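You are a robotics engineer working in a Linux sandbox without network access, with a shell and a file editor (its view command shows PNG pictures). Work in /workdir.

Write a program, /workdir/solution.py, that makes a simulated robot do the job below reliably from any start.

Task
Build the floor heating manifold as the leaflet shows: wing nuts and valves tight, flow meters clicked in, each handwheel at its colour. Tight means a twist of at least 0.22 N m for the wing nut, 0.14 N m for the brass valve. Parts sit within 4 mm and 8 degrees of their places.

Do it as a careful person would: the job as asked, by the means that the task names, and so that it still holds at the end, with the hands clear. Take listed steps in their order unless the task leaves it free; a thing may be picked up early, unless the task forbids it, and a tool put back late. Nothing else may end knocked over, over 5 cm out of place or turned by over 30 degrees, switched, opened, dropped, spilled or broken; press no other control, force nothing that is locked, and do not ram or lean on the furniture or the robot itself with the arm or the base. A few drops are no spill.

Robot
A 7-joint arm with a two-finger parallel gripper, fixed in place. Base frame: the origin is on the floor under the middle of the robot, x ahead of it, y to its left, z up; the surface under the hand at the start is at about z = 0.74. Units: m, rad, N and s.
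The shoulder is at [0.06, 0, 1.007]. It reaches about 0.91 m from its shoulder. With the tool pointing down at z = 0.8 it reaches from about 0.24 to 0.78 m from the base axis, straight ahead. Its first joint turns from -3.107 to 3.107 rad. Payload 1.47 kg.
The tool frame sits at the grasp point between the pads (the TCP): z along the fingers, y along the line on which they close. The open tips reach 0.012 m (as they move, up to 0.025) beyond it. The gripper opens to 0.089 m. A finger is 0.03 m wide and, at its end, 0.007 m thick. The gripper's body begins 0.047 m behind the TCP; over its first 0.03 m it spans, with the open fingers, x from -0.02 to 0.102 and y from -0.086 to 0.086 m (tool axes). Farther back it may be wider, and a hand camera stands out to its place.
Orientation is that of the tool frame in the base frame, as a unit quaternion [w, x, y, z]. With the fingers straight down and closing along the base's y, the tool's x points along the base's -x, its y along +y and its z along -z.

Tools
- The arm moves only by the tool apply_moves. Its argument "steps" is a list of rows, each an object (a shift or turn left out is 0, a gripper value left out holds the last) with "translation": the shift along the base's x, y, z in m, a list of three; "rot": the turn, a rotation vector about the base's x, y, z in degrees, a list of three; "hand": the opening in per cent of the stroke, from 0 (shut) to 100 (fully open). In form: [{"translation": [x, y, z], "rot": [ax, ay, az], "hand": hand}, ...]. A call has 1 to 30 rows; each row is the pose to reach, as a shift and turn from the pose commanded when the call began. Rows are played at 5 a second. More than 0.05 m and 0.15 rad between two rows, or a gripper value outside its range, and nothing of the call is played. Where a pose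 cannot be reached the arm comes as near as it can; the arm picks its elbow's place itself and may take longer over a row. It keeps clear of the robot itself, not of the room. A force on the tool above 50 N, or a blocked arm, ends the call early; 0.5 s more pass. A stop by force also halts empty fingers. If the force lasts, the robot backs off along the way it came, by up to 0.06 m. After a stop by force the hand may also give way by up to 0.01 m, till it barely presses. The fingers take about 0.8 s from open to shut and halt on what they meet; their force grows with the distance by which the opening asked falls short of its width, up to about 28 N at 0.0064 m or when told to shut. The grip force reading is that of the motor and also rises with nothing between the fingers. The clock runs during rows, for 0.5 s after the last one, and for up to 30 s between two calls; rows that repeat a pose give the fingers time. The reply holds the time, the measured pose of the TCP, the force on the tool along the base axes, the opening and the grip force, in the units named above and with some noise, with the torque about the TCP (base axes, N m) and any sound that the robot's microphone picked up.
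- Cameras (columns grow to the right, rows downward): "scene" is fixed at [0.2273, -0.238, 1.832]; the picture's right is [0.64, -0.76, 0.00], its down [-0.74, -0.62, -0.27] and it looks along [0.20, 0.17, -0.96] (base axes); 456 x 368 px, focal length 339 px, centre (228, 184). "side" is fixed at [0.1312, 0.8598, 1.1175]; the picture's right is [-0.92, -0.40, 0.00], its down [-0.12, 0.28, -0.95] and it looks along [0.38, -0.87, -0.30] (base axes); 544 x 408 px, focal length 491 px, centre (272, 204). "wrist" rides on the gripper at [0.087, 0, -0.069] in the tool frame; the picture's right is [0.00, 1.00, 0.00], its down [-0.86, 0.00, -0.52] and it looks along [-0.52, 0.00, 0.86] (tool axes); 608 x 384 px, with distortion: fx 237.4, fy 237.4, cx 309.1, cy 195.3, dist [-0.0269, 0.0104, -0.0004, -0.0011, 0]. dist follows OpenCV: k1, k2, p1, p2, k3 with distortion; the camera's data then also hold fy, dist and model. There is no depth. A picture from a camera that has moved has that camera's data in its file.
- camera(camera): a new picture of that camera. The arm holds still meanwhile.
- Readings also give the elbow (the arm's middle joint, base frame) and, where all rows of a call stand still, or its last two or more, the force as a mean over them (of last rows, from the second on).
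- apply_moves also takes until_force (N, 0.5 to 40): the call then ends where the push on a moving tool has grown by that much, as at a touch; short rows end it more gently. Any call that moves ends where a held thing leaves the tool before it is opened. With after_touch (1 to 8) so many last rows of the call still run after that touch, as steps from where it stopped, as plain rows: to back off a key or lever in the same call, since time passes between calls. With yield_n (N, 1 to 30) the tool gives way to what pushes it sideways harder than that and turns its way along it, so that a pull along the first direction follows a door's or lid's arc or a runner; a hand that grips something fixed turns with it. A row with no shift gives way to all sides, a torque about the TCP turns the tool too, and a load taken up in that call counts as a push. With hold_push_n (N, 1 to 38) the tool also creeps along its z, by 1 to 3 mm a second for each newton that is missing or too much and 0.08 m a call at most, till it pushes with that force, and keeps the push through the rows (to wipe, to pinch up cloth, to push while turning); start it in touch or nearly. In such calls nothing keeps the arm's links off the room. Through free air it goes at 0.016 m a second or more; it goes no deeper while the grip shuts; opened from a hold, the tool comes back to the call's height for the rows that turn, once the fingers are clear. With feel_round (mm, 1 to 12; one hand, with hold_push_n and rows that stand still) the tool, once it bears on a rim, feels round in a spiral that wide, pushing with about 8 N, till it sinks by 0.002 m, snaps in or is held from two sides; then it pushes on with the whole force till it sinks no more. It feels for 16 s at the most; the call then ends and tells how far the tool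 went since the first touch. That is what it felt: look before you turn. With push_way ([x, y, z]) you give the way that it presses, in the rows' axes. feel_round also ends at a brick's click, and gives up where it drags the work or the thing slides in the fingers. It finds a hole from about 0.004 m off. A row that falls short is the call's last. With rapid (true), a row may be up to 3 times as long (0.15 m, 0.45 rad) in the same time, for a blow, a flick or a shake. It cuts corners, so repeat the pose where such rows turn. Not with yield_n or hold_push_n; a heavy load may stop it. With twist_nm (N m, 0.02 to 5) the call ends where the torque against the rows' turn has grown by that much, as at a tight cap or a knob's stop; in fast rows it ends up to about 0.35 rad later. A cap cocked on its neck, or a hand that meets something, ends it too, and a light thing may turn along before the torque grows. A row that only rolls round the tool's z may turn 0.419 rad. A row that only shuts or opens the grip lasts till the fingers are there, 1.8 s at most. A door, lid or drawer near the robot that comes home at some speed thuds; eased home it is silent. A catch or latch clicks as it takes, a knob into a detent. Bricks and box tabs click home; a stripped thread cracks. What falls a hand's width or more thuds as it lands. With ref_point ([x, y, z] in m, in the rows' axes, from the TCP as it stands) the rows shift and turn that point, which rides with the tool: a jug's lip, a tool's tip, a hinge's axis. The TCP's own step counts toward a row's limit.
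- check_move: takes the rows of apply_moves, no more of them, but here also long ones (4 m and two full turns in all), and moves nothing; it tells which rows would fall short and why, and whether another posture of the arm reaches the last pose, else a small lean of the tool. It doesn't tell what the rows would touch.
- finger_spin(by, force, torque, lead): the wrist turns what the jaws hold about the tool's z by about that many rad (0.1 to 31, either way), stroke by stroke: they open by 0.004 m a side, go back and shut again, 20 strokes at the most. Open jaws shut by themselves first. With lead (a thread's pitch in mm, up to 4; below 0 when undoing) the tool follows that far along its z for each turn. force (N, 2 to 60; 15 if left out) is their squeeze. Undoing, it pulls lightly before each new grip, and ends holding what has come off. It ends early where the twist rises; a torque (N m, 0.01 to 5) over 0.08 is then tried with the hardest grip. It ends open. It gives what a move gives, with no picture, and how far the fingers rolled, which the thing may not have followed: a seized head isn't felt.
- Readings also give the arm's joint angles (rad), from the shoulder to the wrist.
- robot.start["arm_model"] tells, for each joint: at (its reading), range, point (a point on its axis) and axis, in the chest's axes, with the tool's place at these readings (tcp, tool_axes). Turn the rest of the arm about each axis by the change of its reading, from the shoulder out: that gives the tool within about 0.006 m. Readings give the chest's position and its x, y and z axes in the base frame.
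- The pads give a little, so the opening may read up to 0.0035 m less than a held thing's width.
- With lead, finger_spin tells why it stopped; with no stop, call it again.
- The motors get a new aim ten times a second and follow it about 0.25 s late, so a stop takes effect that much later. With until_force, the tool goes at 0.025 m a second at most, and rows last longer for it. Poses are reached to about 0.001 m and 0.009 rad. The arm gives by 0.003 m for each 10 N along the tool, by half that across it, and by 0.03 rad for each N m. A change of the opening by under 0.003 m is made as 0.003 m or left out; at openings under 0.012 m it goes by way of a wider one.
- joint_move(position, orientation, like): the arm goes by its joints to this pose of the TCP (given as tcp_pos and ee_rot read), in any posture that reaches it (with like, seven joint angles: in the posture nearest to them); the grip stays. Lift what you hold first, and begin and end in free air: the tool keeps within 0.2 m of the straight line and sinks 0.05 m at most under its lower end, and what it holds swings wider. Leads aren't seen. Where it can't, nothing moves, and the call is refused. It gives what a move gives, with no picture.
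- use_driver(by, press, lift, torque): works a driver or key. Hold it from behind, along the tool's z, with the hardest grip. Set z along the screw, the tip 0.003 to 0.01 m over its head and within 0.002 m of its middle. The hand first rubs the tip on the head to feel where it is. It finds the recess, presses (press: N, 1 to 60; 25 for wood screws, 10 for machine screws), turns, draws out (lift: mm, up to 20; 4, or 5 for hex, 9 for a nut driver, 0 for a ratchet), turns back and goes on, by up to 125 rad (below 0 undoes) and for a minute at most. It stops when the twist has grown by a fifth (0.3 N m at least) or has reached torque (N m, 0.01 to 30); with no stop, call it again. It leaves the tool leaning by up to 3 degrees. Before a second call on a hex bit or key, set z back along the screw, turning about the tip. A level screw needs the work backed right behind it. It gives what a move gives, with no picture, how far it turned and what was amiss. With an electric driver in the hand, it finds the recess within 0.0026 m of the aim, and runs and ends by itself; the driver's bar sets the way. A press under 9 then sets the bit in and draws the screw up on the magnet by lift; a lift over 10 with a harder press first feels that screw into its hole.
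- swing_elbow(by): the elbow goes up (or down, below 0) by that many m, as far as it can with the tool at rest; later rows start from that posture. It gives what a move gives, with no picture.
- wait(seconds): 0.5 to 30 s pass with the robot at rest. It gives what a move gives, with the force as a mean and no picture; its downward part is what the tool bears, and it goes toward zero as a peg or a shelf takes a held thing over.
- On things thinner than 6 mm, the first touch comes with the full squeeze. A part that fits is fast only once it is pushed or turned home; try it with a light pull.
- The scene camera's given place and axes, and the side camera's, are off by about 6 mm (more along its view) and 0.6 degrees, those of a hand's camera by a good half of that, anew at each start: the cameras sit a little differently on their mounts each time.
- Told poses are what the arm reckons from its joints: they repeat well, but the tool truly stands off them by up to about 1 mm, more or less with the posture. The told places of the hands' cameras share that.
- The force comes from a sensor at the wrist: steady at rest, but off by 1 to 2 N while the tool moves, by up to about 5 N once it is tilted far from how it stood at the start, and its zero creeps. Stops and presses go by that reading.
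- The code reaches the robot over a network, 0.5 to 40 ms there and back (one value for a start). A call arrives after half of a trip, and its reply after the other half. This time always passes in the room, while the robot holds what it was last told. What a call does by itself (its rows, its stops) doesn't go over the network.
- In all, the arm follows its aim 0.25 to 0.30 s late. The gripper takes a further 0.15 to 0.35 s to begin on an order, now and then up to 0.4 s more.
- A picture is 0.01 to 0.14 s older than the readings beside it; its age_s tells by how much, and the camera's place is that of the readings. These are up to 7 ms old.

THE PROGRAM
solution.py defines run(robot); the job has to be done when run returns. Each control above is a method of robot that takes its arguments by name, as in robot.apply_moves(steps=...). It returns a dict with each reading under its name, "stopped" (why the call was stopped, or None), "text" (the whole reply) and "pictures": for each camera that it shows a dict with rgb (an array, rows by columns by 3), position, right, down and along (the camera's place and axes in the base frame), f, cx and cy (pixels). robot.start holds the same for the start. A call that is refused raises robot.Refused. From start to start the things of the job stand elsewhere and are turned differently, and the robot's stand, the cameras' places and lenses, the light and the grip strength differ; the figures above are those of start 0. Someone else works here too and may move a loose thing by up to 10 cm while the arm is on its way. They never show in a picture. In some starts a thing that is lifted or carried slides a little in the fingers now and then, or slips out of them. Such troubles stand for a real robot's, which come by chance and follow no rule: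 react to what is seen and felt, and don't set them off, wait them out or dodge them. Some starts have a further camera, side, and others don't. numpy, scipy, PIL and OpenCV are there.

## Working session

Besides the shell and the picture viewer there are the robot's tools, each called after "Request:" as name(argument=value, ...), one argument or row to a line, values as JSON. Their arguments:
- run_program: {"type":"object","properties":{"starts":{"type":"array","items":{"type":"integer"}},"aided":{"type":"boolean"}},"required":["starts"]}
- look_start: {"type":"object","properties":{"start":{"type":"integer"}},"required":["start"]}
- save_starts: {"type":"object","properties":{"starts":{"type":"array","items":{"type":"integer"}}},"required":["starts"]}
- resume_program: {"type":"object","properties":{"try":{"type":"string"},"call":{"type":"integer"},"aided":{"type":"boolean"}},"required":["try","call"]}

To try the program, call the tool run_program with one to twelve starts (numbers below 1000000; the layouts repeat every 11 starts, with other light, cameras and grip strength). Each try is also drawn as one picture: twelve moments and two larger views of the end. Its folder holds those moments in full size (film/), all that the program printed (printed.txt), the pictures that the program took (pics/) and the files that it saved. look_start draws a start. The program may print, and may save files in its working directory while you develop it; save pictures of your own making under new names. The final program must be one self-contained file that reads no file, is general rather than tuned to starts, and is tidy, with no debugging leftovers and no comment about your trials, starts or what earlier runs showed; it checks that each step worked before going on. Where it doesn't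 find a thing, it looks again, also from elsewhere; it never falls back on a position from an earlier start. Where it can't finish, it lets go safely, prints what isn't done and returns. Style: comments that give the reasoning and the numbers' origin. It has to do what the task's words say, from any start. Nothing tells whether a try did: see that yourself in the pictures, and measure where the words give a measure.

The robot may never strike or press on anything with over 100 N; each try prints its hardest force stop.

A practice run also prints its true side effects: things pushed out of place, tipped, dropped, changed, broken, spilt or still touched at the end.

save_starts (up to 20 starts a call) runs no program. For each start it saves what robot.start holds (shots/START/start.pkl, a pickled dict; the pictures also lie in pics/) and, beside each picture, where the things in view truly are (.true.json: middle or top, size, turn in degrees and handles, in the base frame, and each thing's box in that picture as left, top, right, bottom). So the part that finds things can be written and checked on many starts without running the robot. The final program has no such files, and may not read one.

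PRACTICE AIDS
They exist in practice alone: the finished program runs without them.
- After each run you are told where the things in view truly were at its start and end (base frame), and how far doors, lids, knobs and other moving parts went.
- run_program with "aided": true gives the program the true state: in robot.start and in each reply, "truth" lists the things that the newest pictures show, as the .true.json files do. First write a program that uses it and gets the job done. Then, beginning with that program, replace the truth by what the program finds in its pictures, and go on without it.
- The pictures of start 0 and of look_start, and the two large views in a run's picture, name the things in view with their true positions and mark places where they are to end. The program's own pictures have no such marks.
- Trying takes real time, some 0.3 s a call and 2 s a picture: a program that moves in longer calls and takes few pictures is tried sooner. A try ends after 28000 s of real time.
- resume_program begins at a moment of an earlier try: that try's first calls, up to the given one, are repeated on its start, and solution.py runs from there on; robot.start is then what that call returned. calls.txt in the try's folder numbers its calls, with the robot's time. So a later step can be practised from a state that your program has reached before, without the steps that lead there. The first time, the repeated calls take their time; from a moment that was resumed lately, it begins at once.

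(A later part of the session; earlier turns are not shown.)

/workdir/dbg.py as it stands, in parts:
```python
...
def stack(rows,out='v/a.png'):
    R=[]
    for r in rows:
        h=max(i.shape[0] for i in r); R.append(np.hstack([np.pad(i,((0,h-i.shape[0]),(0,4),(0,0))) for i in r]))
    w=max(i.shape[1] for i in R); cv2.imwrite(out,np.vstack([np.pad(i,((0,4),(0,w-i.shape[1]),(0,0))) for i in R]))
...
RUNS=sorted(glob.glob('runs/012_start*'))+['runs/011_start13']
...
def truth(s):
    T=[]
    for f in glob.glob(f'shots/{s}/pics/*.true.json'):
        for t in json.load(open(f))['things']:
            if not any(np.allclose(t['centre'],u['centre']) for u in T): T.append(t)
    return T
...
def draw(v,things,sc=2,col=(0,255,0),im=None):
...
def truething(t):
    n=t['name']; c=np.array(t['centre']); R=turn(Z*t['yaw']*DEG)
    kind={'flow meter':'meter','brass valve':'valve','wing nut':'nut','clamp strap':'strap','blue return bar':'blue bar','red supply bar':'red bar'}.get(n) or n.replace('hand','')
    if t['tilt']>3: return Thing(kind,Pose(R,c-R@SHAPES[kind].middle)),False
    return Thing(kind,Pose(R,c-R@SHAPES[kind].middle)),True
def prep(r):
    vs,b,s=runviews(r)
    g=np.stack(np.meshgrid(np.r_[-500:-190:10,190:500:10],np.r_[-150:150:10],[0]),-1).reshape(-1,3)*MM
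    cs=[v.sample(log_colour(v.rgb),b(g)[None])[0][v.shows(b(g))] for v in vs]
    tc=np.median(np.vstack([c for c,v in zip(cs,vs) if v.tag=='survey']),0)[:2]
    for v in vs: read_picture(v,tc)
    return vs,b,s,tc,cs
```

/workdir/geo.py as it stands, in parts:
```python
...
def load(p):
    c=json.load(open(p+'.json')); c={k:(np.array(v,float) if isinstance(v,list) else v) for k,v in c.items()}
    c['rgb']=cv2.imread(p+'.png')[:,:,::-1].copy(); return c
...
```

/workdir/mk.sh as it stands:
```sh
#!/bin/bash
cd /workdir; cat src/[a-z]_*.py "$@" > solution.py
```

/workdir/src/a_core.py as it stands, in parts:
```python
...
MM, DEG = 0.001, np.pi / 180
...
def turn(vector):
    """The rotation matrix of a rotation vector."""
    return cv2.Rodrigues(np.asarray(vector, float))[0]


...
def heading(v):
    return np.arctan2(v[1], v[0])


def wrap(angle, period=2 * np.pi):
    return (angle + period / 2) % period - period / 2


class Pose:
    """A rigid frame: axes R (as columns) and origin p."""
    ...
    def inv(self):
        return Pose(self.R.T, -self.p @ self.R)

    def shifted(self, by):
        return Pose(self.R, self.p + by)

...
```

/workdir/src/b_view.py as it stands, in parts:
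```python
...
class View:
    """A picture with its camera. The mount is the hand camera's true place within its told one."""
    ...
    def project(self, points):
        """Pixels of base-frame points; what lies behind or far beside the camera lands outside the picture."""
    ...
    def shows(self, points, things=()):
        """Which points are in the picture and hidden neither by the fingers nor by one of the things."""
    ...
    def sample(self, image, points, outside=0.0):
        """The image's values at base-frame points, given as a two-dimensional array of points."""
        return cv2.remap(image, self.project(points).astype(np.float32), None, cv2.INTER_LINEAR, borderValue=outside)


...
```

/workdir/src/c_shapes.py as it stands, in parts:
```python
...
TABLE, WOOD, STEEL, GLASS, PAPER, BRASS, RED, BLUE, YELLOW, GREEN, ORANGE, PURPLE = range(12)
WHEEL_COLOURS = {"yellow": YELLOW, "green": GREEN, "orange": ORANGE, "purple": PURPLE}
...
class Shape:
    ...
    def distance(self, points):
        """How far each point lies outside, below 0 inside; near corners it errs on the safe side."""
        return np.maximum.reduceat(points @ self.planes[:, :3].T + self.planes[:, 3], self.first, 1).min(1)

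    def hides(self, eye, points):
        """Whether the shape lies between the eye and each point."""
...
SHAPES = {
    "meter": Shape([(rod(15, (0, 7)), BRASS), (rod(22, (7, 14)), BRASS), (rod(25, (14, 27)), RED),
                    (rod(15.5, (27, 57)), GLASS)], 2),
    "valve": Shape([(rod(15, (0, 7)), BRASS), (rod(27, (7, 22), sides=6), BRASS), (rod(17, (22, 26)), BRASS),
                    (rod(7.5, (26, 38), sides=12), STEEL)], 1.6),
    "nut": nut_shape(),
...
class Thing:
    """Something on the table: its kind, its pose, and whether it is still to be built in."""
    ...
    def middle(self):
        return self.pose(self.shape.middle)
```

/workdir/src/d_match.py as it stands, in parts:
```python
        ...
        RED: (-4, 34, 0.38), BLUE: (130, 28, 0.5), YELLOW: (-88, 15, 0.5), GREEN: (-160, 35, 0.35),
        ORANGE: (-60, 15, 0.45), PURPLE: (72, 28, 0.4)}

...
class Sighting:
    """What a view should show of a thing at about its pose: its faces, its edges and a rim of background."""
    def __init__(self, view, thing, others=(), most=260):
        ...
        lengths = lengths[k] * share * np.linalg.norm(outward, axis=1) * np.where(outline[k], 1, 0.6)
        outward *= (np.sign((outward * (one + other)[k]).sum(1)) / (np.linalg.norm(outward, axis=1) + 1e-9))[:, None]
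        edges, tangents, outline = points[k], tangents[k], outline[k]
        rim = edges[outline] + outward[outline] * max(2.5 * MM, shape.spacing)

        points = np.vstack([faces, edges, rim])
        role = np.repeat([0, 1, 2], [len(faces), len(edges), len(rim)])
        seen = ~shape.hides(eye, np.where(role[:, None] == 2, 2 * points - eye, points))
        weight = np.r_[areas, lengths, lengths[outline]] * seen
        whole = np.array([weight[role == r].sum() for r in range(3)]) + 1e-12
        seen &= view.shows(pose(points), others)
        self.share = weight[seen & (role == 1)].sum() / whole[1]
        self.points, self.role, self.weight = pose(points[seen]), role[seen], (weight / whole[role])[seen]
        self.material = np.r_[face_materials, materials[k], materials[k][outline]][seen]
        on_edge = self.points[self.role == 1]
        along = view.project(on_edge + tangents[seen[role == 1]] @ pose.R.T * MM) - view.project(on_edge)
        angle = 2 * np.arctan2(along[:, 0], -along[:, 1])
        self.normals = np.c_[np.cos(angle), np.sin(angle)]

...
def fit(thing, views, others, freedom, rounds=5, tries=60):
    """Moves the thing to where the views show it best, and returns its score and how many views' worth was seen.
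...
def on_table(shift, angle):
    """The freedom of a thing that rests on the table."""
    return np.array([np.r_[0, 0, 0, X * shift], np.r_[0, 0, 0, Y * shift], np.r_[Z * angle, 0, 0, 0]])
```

View /workdir/v/a.png

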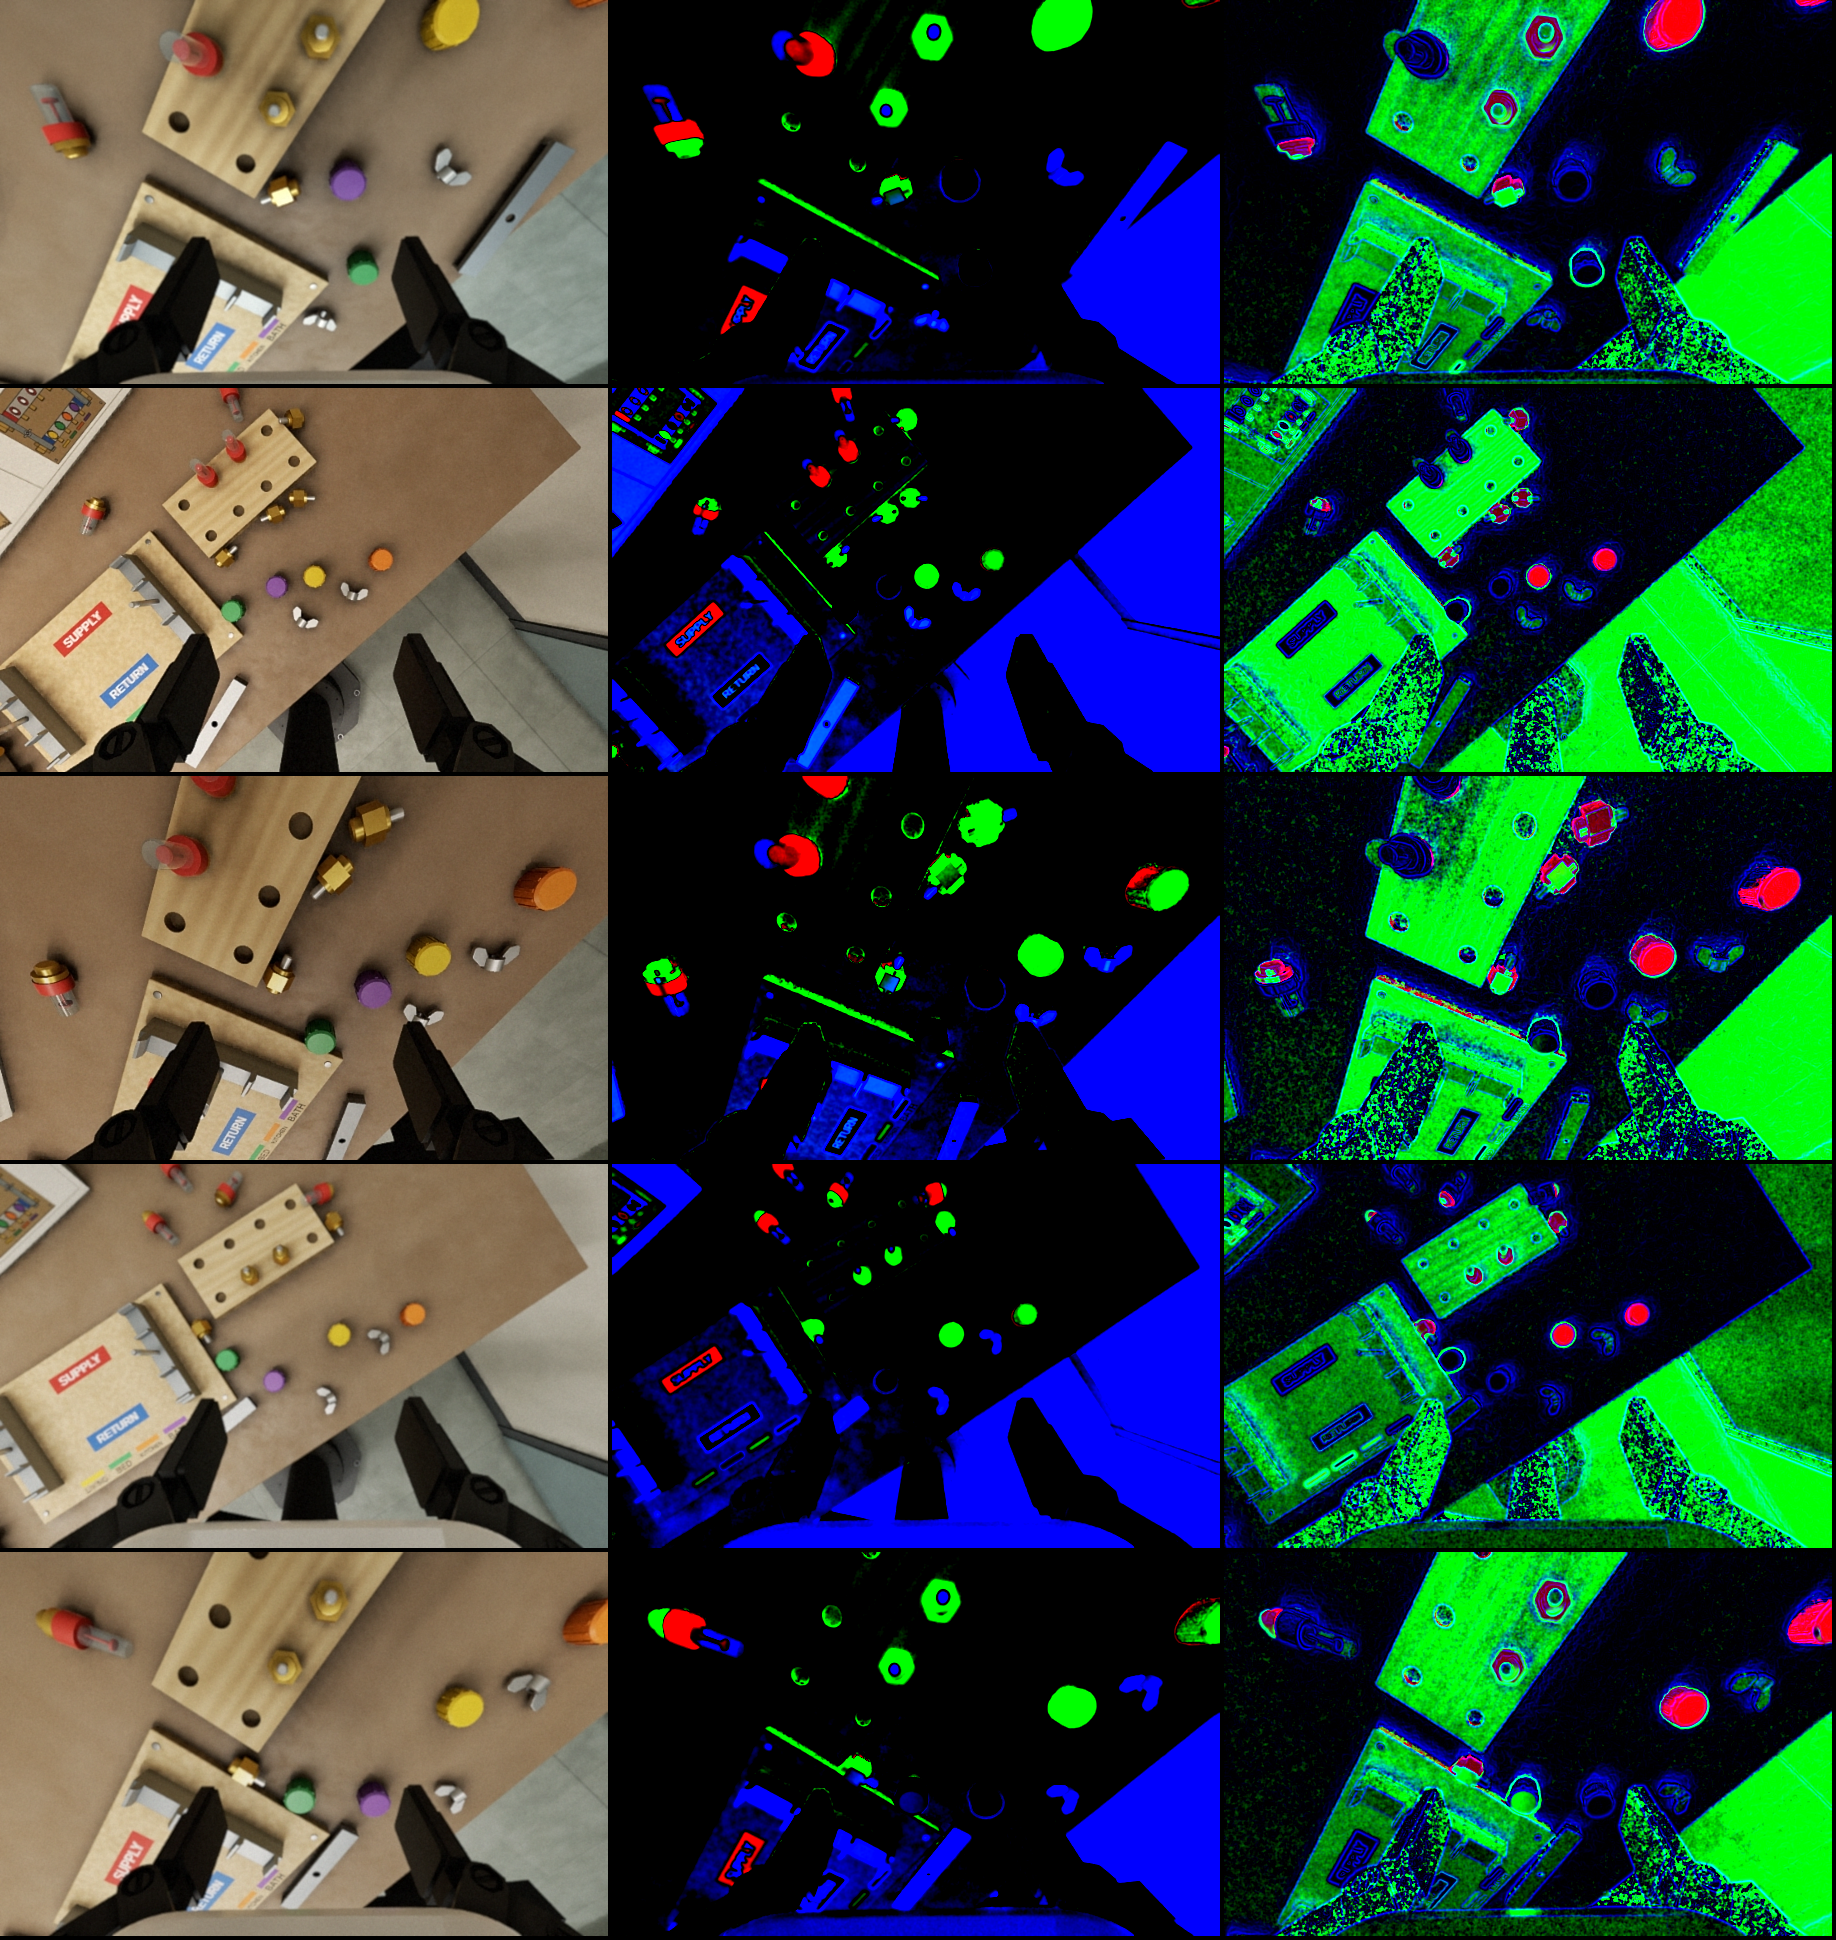

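```bash
cd /workdir; sed -i 's/ORANGE: (-60, 15, 0.45)/ORANGE: (-57, 22, 0.45)/' src/d_match.py
cat > src/e_find.py <<'E'


# ---------------------------------------------------------------- finding things

def lying(angle, roll=0):
    return turn(X * angle * DEG) @ turn(Z * roll * DEG)


# The ways in which each kind can rest on a flat top, and after how many degrees its look from above repeats.
RESTS = {
    "meter": [(lying(99), 360), (np.eye(3), 0)],
    "valve": [(lying(90), 360), (np.eye(3), 60)],
    "nut": [(lying(90), 360), (np.eye(3), 180)],
    "wheel": [(np.eye(3), 0), (lying(90), 180)],
    "strap": [(np.eye(3), 180)],
    "bar": [(np.eye(3), 360)],
    "rack": [(np.eye(3), 180)],
}
RACK_HOLES = np.array([(x, y, 9) for x in (-81, -27, 27, 81) for y in (-30, 30)]) * MM


def family(kind):
    return kind.split()[-1]


def sunk(thing, others):
    """How deep the thing reaches into one of the others."""
    near = [o for o in others if np.linalg.norm(o.middle - thing.middle) < o.shape.radius + thing.shape.radius]
    return -min([0] + [o.shape.distance((o.pose.inv() @ thing.pose)(thing.shape.skin)).min() for o in near])


class Search:
    """Looks for things in a set of views, within a rectangle of the board's frame."""

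    def __init__(self, views, board, things, low=(-0.65, -0.36), high=(0.7, 0.42)):
        self.views, self.board, self.things, self.low, self.high = views, board, things, np.array(low), np.array(high)

    def plan(self, material, height, cell):
        """How much the level at this height looks like the material, from above; unseen places count as 0."""
        x, y = np.meshgrid(*(np.arange(a, b, cell) for a, b in zip(self.low, self.high)))
        points = self.board(np.stack([x, y, np.full_like(x, height)], -1))
        total, weight = 0, 0.3
        for view in self.views:
            looks = view.sample(view.looks[material], points)
            seen = view.sample(np.ones_like(view.looks[0]), points) > 0.99
            seen[seen] = view.shows(points[seen])
            telling = seen & (looks > 0.2)
            seen[telling] = view.shows(points[telling], self.things)
            total, weight = total + looks * seen, weight + seen
        return (total / weight).astype(np.float32)

    def guesses(self, kind, rest, period, count):
        """Poses at which the upper faces of the resting shape correlate best with the plans."""
        shape = SHAPES[kind]
        points, normals, materials = shape.faces
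        lift = Z * -(shape.corners @ rest[2]).min() - rest @ shape.middle * [1, 1, 0]
        top = (normals @ rest[2] > 0.3) & ~shape.hides(rest[2] * 5, points)
        points, areas, materials = points[top] @ rest.T + lift, normals[top] @ rest[2], materials[top]
        cell = max(2.5 * MM, shape.spacing)
        half = int(shape.radius / cell) + 9
        plans = {m: self.plan(m, points[materials == m, 2].mean(), cell) for m in set(materials)}
        angles = np.arange(0, period or 1, max(4, min(20, 0.4 / shape.radius))) * DEG
        response = []
        for angle in angles:
            at = np.round(points @ turn(Z * angle)[:2].T / cell).astype(int) + half
            total = 0
            for m, plan in plans.items():
                kernel = np.zeros((2 * half + 1,) * 2, np.float32)
                np.add.at(kernel, tuple(at[materials == m].T[::-1]), areas[materials == m])
                kernel = cv2.GaussianBlur(kernel, (0, 0), 0.8) - cv2.GaussianBlur(kernel, (0, 0), 4)
                total = total + cv2.filter2D(plan, -1, kernel / areas[materials == m].sum() ** 0.5)
            response.append(total)
        response, poses = np.array(response), []
        for _ in range(count):
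            k, row, column = np.unravel_index(response.argmax(), response.shape)
            place = Pose(turn(Z * angles[k]), np.r_[self.low + cell * np.array([column, row]), 0])
            poses.append(self.board @ place @ Pose(rest, lift))
            # The same spot stays open for a clearly different turn: ends are easily mixed up from above.
            alike = np.abs(wrap(angles - angles[k], (period or 360) * DEG)) < 70 * DEG
            response[alike, max(row - 7, 0):row + 8, max(column - 7, 0):column + 8] = -np.inf
        return poses

    def find(self, kind, count=1, least=0.42):
        """The best matches of this kind, up to count of them, that stand clear of the known things."""
        trials = []
        for rest, period in RESTS[family(kind)]:
            for pose in self.guesses(kind, rest, period, 3 + 3 * count if period == 360 else 2 + count):
                thing = Thing(kind, pose)
                thing.pose = pose.shifted(Z * self.support(thing.middle))
                trials.append((thing, on_table(4 * MM, min(0.25, 8 * MM / thing.shape.radius))))
        for rack in [t for t in self.things if t.kind == "rack" and kind in ("meter", "valve")]:
            trials += [(Thing(kind, rack.pose @ Pose(turn(Z * np.pi / 2), hole)), on_table(0.7 * MM, 0.3))
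                       for hole in RACK_HOLES]
        for thing, freedom in trials:
            solid = [t for t in self.things if t.kind != "rack" or not self.in_rack(thing)]
            thing.score = fit(thing, self.best_views(thing), solid, freedom)[0]
        found = []
        for thing in sorted((t for t, _ in trials if t.score > 0.6 * least), key=lambda t: -t.score):
            if all(np.linalg.norm(thing.middle - t.middle) > 15 * MM for t in found):
                thing.score = self.settle(thing)
                if thing.score > least and sunk(thing, [t for t in self.things + found if t.kind != "rack"]) < 5 * MM:
                    found.append(thing)
        return sorted(found, key=lambda t: -t.score)[:count]

    def best_views(self, thing, count=3):
        views = [v for v in self.views if v.shows(thing.middle[None])[0]]
        return sorted(views, key=lambda v: np.linalg.norm(v.camera.p - thing.middle))[:count]

    def support(self, point):
        """The height of the wooden top under this point, 0 on the bare table."""
        for thing in self.things:
            if thing.kind in ("board", "rack") and thing.shape.distance(thing.pose.inv()(point)[None] * [1, 1, 0])[0] <= 0:
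                return thing.shape.hulls[0].max_bound[2]
        return 0.0

    def in_rack(self, thing):
        return any(t.kind == "rack" and np.linalg.norm(t.pose(RACK_HOLES) - thing.pose.p, axis=1).min() < 4 * MM
                   for t in self.things)

    def settle(self, thing):
        """Refines the pose; a part may also lean on something, if that fits clearly better."""
        views, others = self.best_views(thing), [t for t in self.things if t is not thing]
        angle = min(0.1, 2.5 * MM / thing.shape.radius)
        score = fit(thing, views, others, on_table(1.5 * MM, angle))[0]
        if len(views) < 2 or thing.kind == "rack" or self.in_rack(thing):
            return score
        leaning = Thing(thing.kind, thing.pose)
        for size in 2, 1.5, 0.7:
            better = fit(leaning, views, others, size * np.diag([angle] * 3 + [1.5 * MM] * 3), 6, 90)[0]
        if better < score + 0.09:
            return score
        thing.pose = leaning.pose
        return better - 0.05
E
./mk.sh
cat > t8.py <<'E'
from dbg import *
import time,sys
def one(r):
    vs,b,s,tc,cs=prep(r); sv=[v for v in vs if v.tag=='survey']; t0=time.time()
    things=[Thing('board',b,False)]; S=Search(sv,b,things); out=[]
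    for kind,n in [('rack',1),('red bar',1),('blue bar',1),('strap',2)]+[(c+' wheel',1) for c in WHEEL_COLOURS]+[('meter',4),('valve',4),('nut',2)]:
        f=S.find(kind,n+1,0.3); things+=f[:n]; o=[]
        for t in f:
            T=[truething(x)[0] for x in truth(s)]; e=[np.linalg.norm(x.middle-t.middle) for x in T if x.kind==kind]
            e=min(e)*1000 if e else 99
            o.append('%.2f/%s/%d'%(t.score,'%.1f'%e if e<25 else '-',np.arccos(np.clip(t.pose.R[2,2],-1,1))/DEG))
        out.append(kind[:6]+' '+' '.join(o[:n])+(' ['+o[n]+']' if len(o)>n else ''))
    print(s,'%.0fs'%(time.time()-t0),'; '.join(out),flush=True)
    pickle.dump([(t.kind,t.pose.R,t.pose.p) for t in things],open(f'v/things{s}.pkl','wb'))
from multiprocessing import Pool
cv2.setNumThreads(1)
with Pool(2) as p: p.map(one,[RUNS[int(i)] for i in sys.argv[1:]] or RUNS,1)
E
OMP_NUM_THREADS=1 OPENBLAS_NUM_THREADS=1 python3 t8.py
```

```text
0 27s rack 0.95/-/0 [0.69/-/0]; red ba 0.78/0.6/0 [0.76/-/0]; blue b 0.83/-/0 [0.81/0.8/0]; strap 1.07/1.1/0 0.98/2.1/0 [0.91/19.7/0]; yellow 0.97/0.6/0 [0.37/-/0]; green  1.01/0.9/0 [0.34/-/90]; orange 1.00/1.7/0 [0.48/-/90]; purple 0.96/1.6/0; meter 0.75/0.4/99 0.75/1.0/99 0.73/-/99 0.64/1.3/0 [0.43/-/0]; valve 0.65/1.3/0 0.64/-/90 0.58/1.7/0 0.56/1.3/90 [0.37/-/90]; nut 0.88/1.6/90 0.80/1.0/90 [0.55/-/0]
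1 28s rack 1.07/-/0 [0.65/-/0]; red ba 0.81/-/0 [0.77/1.5/0]; blue b 0.93/1.8/0 [0.83/17.9/0]; strap 1.13/1.4/0 0.94/1.1/0 [0.80/21.2/0]; yellow 1.03/1.2/0 [0.38/-/0]; green  0.99/1.5/0; orange 1.04/2.0/0 [0.45/-/0]; purple 1.04/1.5/0; meter 0.78/-/99 0.78/2.2/0 0.75/2.9/99 0.74/1.9/99 [0.45/-/0]; valve 0.71/-/90 0.68/1.6/0 0.64/2.0/90 0.64/1.0/0 [0.52/-/90]; nut 0.92/1.5/90 0.92/1.2/90 [0.63/-/90]
3 27s rack 1.01/-/0 [0.57/-/0]; red ba 0.80/2.1/0 [0.79/-/0]; blue b 0.84/1.8/0 [0.76/-/0]; strap 1.07/0.9/0 1.05/1.0/0 [0.84/21.8/0]; yellow 1.03/0.9/0 [0.39/-/0]; green  1.00/1.8/0 [0.35/-/90]; orange 1.04/1.2/0 [0.39/-/0]; purple 1.05/0.9/0 [0.31/-/90]; meter 0.78/1.5/0 0.71/1.7/99 0.70/-/99 0.69/1.6/99 [0.41/-/0]; valve 0.77/-/0 0.66/1.3/0 0.64/1.9/0 0.61/1.9/90 [0.30/-/90]; nut 0.95/1.0/90 0.88/1.1/90 [0.48/-/0]
4 30s rack 1.03/-/0 [0.53/-/0]; red ba 0.83/1.8/0 [0.76/-/0]; blue b 0.86/-/0 [0.82/1.8/0]; strap 1.09/1.5/0 0.99/2.0/0 [0.91/11.7/2]; yellow 1.01/1.7/0; green  0.98/1.7/0; orange 1.01/1.9/0 [0.44/-/14]; purple 1.01/1.3/0; meter 0.83/-/99 0.77/1.3/0 0.72/1.4/0 0.61/1.6/99 [0.39/-/81]; valve 0.66/-/90 0.63/1.4/90 0.62/1.5/90 0.62/1.7/90 [0.32/-/90]; nut 0.95/1.2/90 0.93/1.1/90 [0.50/-/0]
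5 30s rack 1.02/-/0 [0.53/-/0]; red ba 0.87/0.7/0 [0.79/19.3/0]; blue b 0.85/-/0 [0.81/1.1/0]; strap 1.08/0.7/0 1.03/0.9/0 [0.91/15.7/0]; yellow 1.03/1.3/0 [0.36/-/12]; green  1.03/0.4/0; orange 1.05/1.6/0 [0.40/-/0]; purple 1.06/1.3/0 [0.32/-/90]; meter 0.78/-/99 0.77/0.9/0 0.70/0.8/0 0.66/0.8/99 [0.43/-/0]; valve 0.73/1.2/90 0.66/-/90 0.61/0.9/90 0.60/0.8/0 [0.36/-/90]; nut 0.91/0.8/90 0.90/0.5/90 [0.52/-/0]
6 28s rack 1.03/-/0 [0.49/-/0]; red ba 0.72/2.2/0 [0.71/-/0]; blue b 0.76/2.0/0 [0.75/-/0]; strap 1.13/0.9/0 1.07/1.9/0 [0.89/20.7/0]; yellow 1.00/1.5/0 [0.32/-/0]; green  0.98/2.1/0; orange 0.98/1.0/0 [0.46/-/0]; purple 0.99/1.8/0; meter 0.77/-/99 0.71/0.9/99 0.68/1.5/0 0.68/2.1/99 [0.41/-/0]; valve 0.71/-/90 0.66/2.0/90 0.64/2.2/0 0.59/1.6/90; nut 0.92/1.4/90 0.86/2.0/90 [0.48/-/0]
7 29s rack 0.98/-/0 [0.66/-/0]; red ba 0.79/2.7/0 [0.75/-/0]; blue b 0.82/-/0 [0.80/1.8/0]; strap 1.00/1.2/0 0.67/-/0 [0.63/-/0]; yellow 1.02/1.3/0 [0.36/-/0]; green  0.95/1.4/0; orange 1.06/1.2/0 [0.39/-/0]; purple 1.01/1.5/0; meter 0.72/2.0/99 0.69/1.4/99 0.67/-/67 0.64/1.5/99 [0.43/-/0]; valve 0.65/0.8/90 0.63/1.1/0 0.61/-/90 0.58/1.2/0 [0.34/-/0]; nut 0.93/1.2/90 0.83/1.6/90 [0.49/-/0]
8 30s rack 1.06/-/0 [0.62/-/0]; red ba 0.78/0.8/0 [0.75/18.7/0]; blue b 0.80/-/0 [0.78/0.8/0]; strap 1.18/1.3/0 1.11/1.1/0 [0.67/-/0]; yellow 1.00/1.1/0 [0.36/-/0]; green  0.98/1.1/0; orange 1.02/1.3/0 [0.41/-/0]; purple 1.06/1.8/0; meter 0.69/-/99 0.68/0.8/0 0.66/1.2/99 0.66/2.0/68 [0.46/-/0]; valve 0.76/-/90 0.65/0.8/0 0.59/1.0/90 0.54/0.9/90 [0.33/-/90]; nut 0.90/1.3/90 0.82/1.0/90 [0.54/-/0]
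9 28s rack 1.08/-/0 [0.65/-/0]; red ba 0.78/1.6/0 [0.77/-/0]; blue b 0.83/1.4/0 [0.79/19.6/0]; strap 1.18/1.0/0 0.95/1.5/0 [0.66/-/0]; yellow 1.04/1.2/0 [0.34/-/0]; green  1.01/1.0/0 [0.48/-/90]; orange 1.04/1.3/0 [0.36/-/0]; purple 1.02/0.9/0; meter 0.79/0.8/99 0.79/-/99 0.77/1.4/0 0.64/1.0/99 [0.48/-/0]; valve 0.73/-/90 0.63/1.4/90 0.62/1.5/0 0.62/1.6/90 [0.37/-/0]; nut 0.88/0.8/90 0.60/1.0/90 [0.53/-/0]
10 27s rack 1.06/-/0 [0.56/-/0]; red ba 0.82/-/0 [0.76/1.9/0]; blue b 0.96/1.9/0 [0.83/18.4/0]; strap 1.12/0.9/0 1.02/1.4/0 [0.89/-/0]; yellow 1.02/1.1/0 [0.38/-/0]; green  0.95/0.9/0; orange 1.03/2.0/0 [0.38/-/0]; purple 1.02/1.1/0; meter 0.77/-/99 0.77/1.0/99 0.76/1.6/99 0.73/1.0/99 [0.47/-/0]; valve 0.71/-/90 0.70/1.0/0 0.68/1.1/0 0.68/0.9/0 [0.39/-/90]; nut 0.90/1.3/90 0.89/1.2/90 [0.60/-/90]
2 27s rack 1.09/-/0 [0.70/-/0]; red ba 0.78/-/0 [0.71/1.5/0]; blue b 0.96/1.3/0 [0.75/19.2/0]; strap 1.09/1.6/0 0.97/1.1/0 [0.87/21.5/0]; yellow 1.02/1.5/0; green  0.96/1.3/0; orange 1.00/1.7/0 [0.40/-/11]; purple 1.02/1.8/0; meter 0.76/2.1/99 0.70/1.9/64 0.69/-/99 0.65/0.5/99 [0.39/-/0]; valve 0.70/-/90 0.67/1.3/90 0.61/0.9/0 0.52/2.1/90 [0.36/-/90]; nut 0.94/1.4/90 0.91/1.9/90 [0.54/-/90]
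```

```bash
cd /workdir; python3 - <<'E'
s=open('src/d_match.py').read()
s=s.replace('''        weight = np.r_[areas, lengths, lengths[outline]] * seen
''','''        weight = np.r_[areas, lengths, lengths[outline]] * seen
        # A small piece of another material, like a band or a stem, tells more than its area.
        weight[role == 0] /= (np.bincount(face_materials, weight[role == 0], 12) + 2e-5)[face_materials] ** 0.65
''')
open('src/d_match.py','w').write(s)
s=open('src/e_find.py').read()
s=s.replace('''    def best_views(''','''    def leaflet(self):
        """The leaflet, by its lower edge: paper just behind the edge, table before it and beyond its ends."""
        cell = 5 * MM
        plan, trials = self.plan(PAPER, 0, cell), []
        kernel = np.zeros((121, 121), np.float32)
        kernel[54:66, 10:111], kernel[60:66, 18:103] = -1, 1
        for angle in range(-40, 41, 2):
            turned = cv2.warpAffine(kernel, cv2.getRotationMatrix2D((60, 60), -angle, 1), (121, 121))
            response = cv2.filter2D(plan, -1, turned / (kernel > 0).sum(), borderType=cv2.BORDER_CONSTANT)
            response[:int(-self.low[1] / cell)] = -1  # it stands behind the board
            trials.append((response.max(), angle, cv2.minMaxLoc(response)[3]))
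        score, angle, at = max(trials)
        thing = Thing("leaflet", self.board @ Pose(turn(Z * angle * DEG), np.r_[self.low + cell * np.array(at), 0]), False)
        thing.score = score
        return [thing] if score > 0.25 else []

    def best_views(''')
open('src/e_find.py','w').write(s)
E
./mk.sh; export OMP_NUM_THREADS=1 OPENBLAS_NUM_THREADS=1; python3 t8.py | cut -c1-170
cat > t9.py <<'E'
from dbg import *
ims=[]
for r in RUNS:
    vs,b,s,tc,cs=prep(r); sv=[v for v in vs if v.tag=='survey']
    things=[Thing(k,Pose(R,p)) for k,R,p in pickle.load(open(f'v/things{s}.pkl','rb'))]
    l=Search(sv,b,things).leaflet(); print(s,[(round(t.score,2),b.inv()(t.pose.p).round(3),round(heading((b.inv()@t.pose).R[:,0])/DEG)) for t in l])
    v=View(pickle.load(open(r+'/log.pkl','rb'))['start']['pictures']['scene'],Pose())
    ims.append(draw(v,l+things[:4],1))
stack([ims[i:i+4] for i in range(0,11,4)])
E
python3 t9.py
```

```text
0 26s rack 0.95/-/0 [0.69/-/0]; red ba 0.73/0.6/0 [0.67/-/0]; blue b 0.78/0.8/0 [0.67/-/0]; strap 1.07/1.1/0 0.98/2.1/0 [0.91/19.7/0]; yellow 0.97/0.6/0 [0.37/-/0]; green
1 32s rack 1.07/-/0 [0.65/-/0]; red ba 0.72/1.4/0 [0.71/-/0]; blue b 0.81/1.8/0 [0.72/17.9/0]; strap 1.13/1.4/0 0.94/1.1/0 [0.80/21.2/0]; yellow 1.03/1.2/0 [0.38/-/0]; gr
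3 27s rack 1.01/-/0 [0.57/-/0]; red ba 0.77/2.1/0 [0.70/-/0]; blue b 0.83/1.8/0 [0.71/19.3/0]; strap 1.07/0.9/0 1.05/1.0/0 [0.84/21.8/0]; yellow 1.03/0.9/0 [0.39/-/0]; gr
4 27s rack 1.03/-/0 [0.53/-/0]; red ba 0.79/1.8/0 [0.69/18.5/0]; blue b 0.80/1.7/0 [0.73/-/0]; strap 1.09/1.5/0 0.99/2.0/0 [0.91/11.7/2]; yellow 1.01/1.7/0; green  0.98/1
5 27s rack 1.02/-/0 [0.53/-/0]; red ba 0.84/0.7/0 [0.76/19.3/0]; blue b 0.80/1.1/0 [0.72/-/0]; strap 1.08/0.7/0 1.03/0.9/0 [0.91/15.7/0]; yellow 1.03/1.3/0 [0.36/-/12]; g
6 25s rack 1.03/-/0 [0.49/-/0]; red ba 0.69/2.2/0 [0.65/17.9/0]; blue b 0.75/2.0/0 [0.65/17.5/0]; strap 1.13/0.9/0 1.07/1.9/0 [0.89/20.7/0]; yellow 1.00/1.5/0 [0.32/-/0];
7 25s rack 0.98/-/0 [0.66/-/0]; red ba 0.73/2.7/0 [0.66/-/0]; blue b 0.77/1.8/0 [0.73/-/0]; strap 1.00/1.2/0 0.67/-/0 [0.63/-/0]; yellow 1.02/1.3/0 [0.36/-/0]; green  0.9
8 27s rack 1.06/-/0 [0.62/-/0]; red ba 0.73/0.7/0 [0.69/18.6/0]; blue b 0.76/0.9/0 [0.69/-/0]; strap 1.18/1.3/0 1.11/1.1/0 [0.67/-/0]; yellow 1.00/1.1/0 [0.36/-/0]; green
9 28s rack 1.08/-/0 [0.65/-/0]; red ba 0.72/1.6/0 [0.68/-/0]; blue b 0.81/1.5/0 [0.74/19.7/0]; strap 1.18/1.0/0 0.95/1.5/0 [0.66/-/0]; yellow 1.04/1.2/0 [0.34/-/0]; green
10 27s rack 1.06/-/0 [0.56/-/0]; red ba 0.73/-/0 [0.73/1.9/0]; blue b 0.93/1.9/0 [0.77/18.4/0]; strap 1.12/0.9/0 1.02/1.4/0 [0.89/-/0]; yellow 1.02/1.1/0 [0.38/-/0]; gree
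2 26s rack 1.09/-/0 [0.70/-/0]; red ba 0.69/-/0 [0.69/1.4/0]; blue b 0.95/1.3/0 [0.71/19.1/0]; strap 1.09/1.6/0 0.97/1.1/0 [0.87/21.5/0]; yellow 1.02/1.5/0; green  0.96/1
0 [(np.float32(0.61), array([-0.11,  0.23,  0.  ]), 0)]
1 [(np.float32(0.63), array([0.07 , 0.225, 0.   ]), 6)]
3 [(np.float32(0.63), array([-0.  ,  0.22,  0.  ]), -10)]
4 [(np.float32(0.67), array([0.095, 0.245, 0.   ]), 10)]
5 [(np.float32(0.65), array([0.055, 0.21 , 0.   ]), -2)]
6 [(np.float32(0.62), array([0.02, 0.25, 0.  ]), -10)]
7 [(np.float32(0.46), array([-0.05 ,  0.245,  0.   ]), 10)]
8 [(np.float32(0.67), array([0.11 , 0.235, 0.   ]), 2)]
9 [(np.float32(0.68), array([0.03 , 0.215, 0.   ]), 0)]
10 [(np.float32(0.65), array([0.04, 0.23, 0.  ]), 8)]
2 [(np.float32(0.65), array([0.06 , 0.245, 0.   ]), -8)]
```

View /workdir/v/a.png

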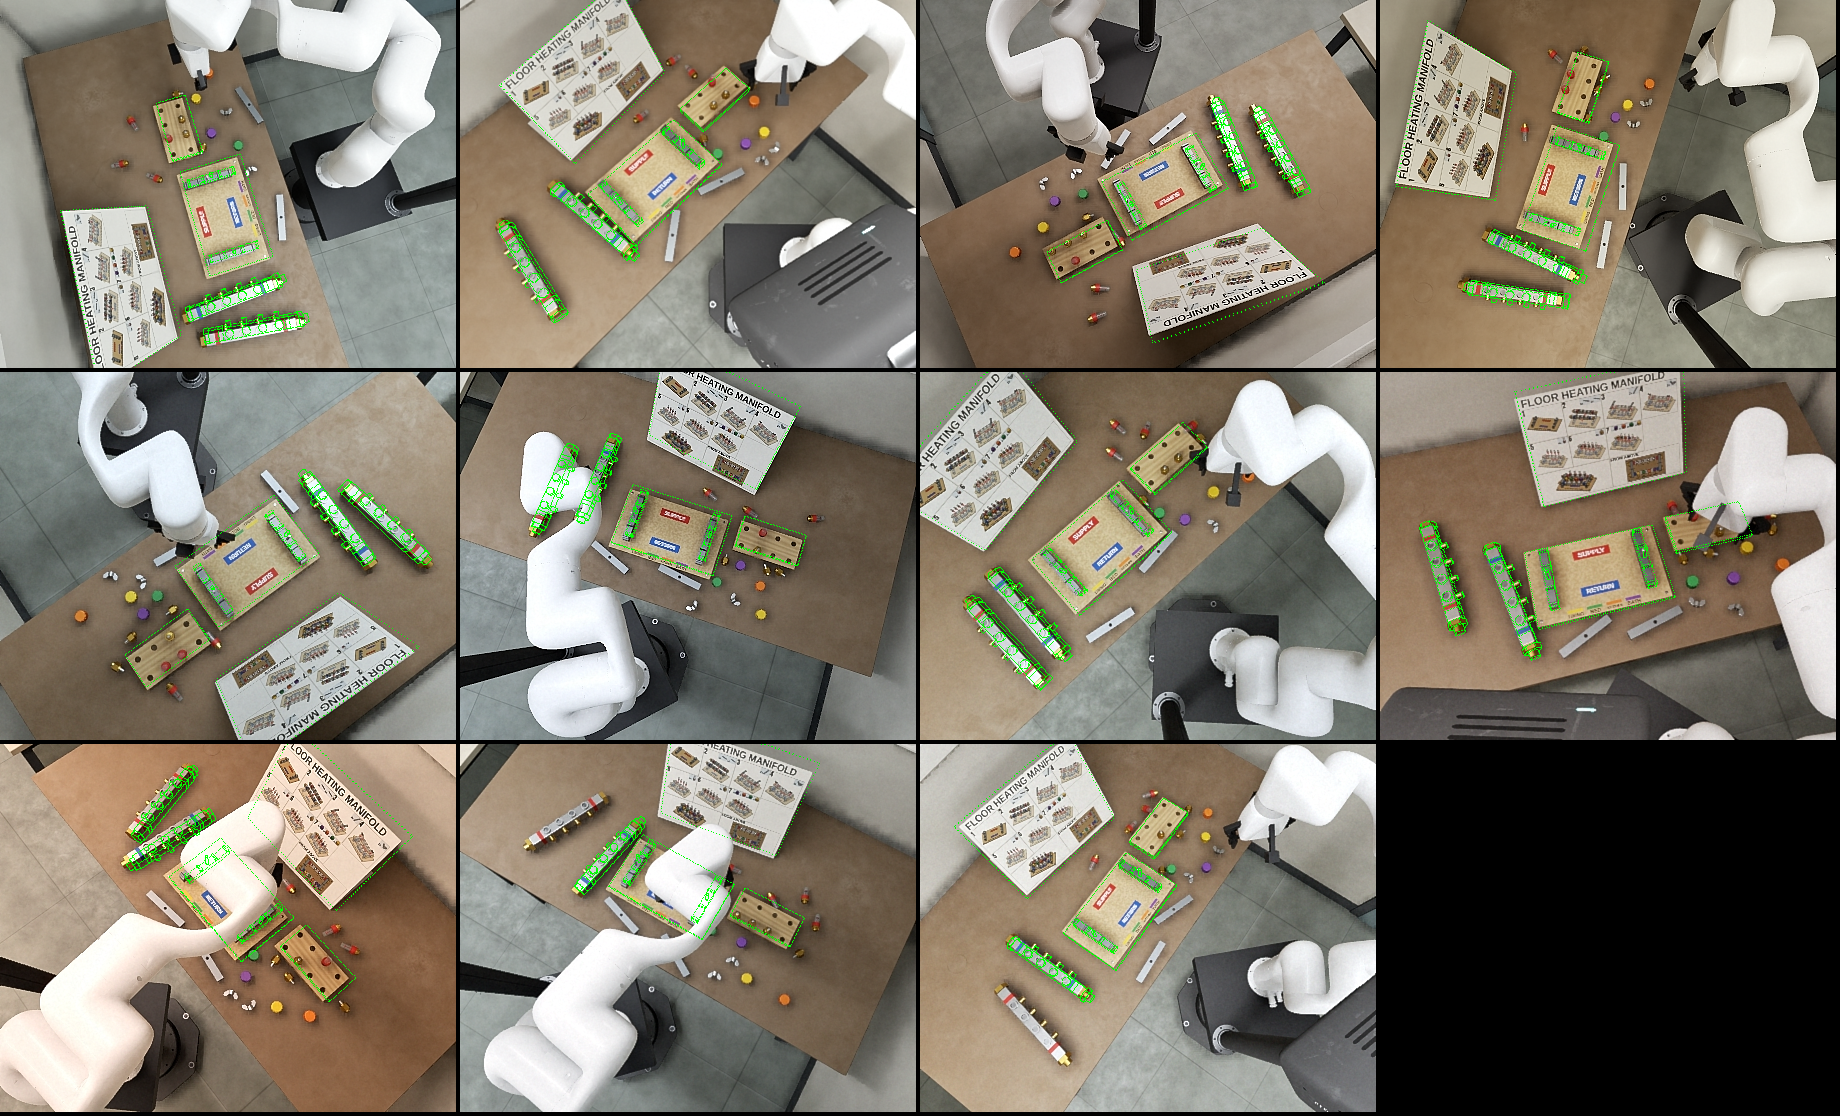

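```bash
cd /workdir; python3 - <<'E'
s=open('src/d_match.py').read()
s=s.replace('''        weight[role == 0] /= (np.bincount(face_materials, weight[role == 0], 12) + 2e-5)[face_materials] ** 0.65
''','''        weight[role == 0] /= (np.bincount(face_materials, weight[role == 0], 12) + 2e-5)[face_materials] ** 0.65
        weight[role == 0] *= np.where(np.isin(face_materials, (RED, BLUE)), 2.5, 1)
''')
open('src/d_match.py','w').write(s)
E
./mk.sh; export OMP_NUM_THREADS=1 OPENBLAS_NUM_THREADS=1; python3 t8.py 1 9 10 6| cut -c1-170
cat >> dbg.py <<'E'
def crop(v,t,things=None,size=300,margin=1.25):
    px=v.project(t.pose(t.shape.corners)); c=(px.min(0)+px.max(0))/2; h=(px.max(0)-px.min(0)).max()/2*margin; sc=size/(2*h)
    A=np.array([[sc,0,size/2-sc*c[0]],[0,sc,size/2-sc*c[1]]]); im=cv2.warpAffine(v.rgb[...,::-1].astype('u1'),A,(size,size),flags=cv2.INTER_CUBIC)
    for t in things or [t]:
        s=Sighting(v,t,most=2000)
        for p in v.project(s.points[s.role==1])@A[:,:2].T+A[:,2]: cv2.circle(im,tuple(p.round().astype(int)),1,(255,255,0),-1)
    return im
E
cat > t10.py <<'E'
from dbg import *
out={}
for r in RUNS[:1]+RUNS[3:4]+RUNS[6:8]:
    vs,b,s,tc,cs=prep(r); things=[Thing(k,Pose(R,p)) for k,R,p in pickle.load(open(f'v/things{s}.pkl','rb'))]
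    S=Search([v for v in vs],b,things)
    for t in things[1:]:
        p0=t.middle; sc=S.settle(t); v=S.best_views(t)[0]; im=crop(v,t,size=600 if 'bar' in t.kind else 300)
        cv2.putText(im,'%.2f %.1f'%(sc,1000*np.linalg.norm(t.middle-p0)),(2,14),0,.5,(0,255,255)); out.setdefault(family(t.kind),[]).append(im)
stack([out['meter'][:6],out['valve'][:6],out['valve'][8:14],out['nut'][:4]+out['wheel'][:2],out['bar'][1:6:2]])
E
python3 t10.py
```

```text
10 29s rack 1.06/-/0 [0.56/-/0]; red ba 0.71/1.9/0 [0.63/19.9/0]; blue b 0.85/1.9/0 [0.72/18.4/0]; strap 1.12/0.9/0 1.02/1.4/0 [0.89/-/0]; yellow 1.02/1.1/0 [0.38/-/0]; g
1 30s rack 1.07/-/0 [0.65/-/0]; red ba 0.70/1.5/0 [0.64/20.6/0]; blue b 0.79/1.8/0 [0.71/18.0/0]; strap 1.13/1.4/0 0.94/1.1/0 [0.80/21.2/0]; yellow 1.03/1.2/0 [0.38/-/0];
2 30s rack 1.09/-/0 [0.70/-/0]; red ba 0.69/1.4/0 [0.60/-/0]; blue b 0.82/1.2/0 [0.73/19.2/0]; strap 1.09/1.6/0 0.97/1.1/0 [0.87/21.5/0]; yellow 1.02/1.5/0; green  0.96/1
7 31s rack 0.98/-/0 [0.66/-/0]; red ba 0.69/2.7/0 [0.62/19.2/0]; blue b 0.76/1.8/0 [0.70/17.9/0]; strap 1.00/1.2/0 0.67/-/0 [0.63/-/0]; yellow 1.02/1.3/0 [0.36/-/0]; gree
```

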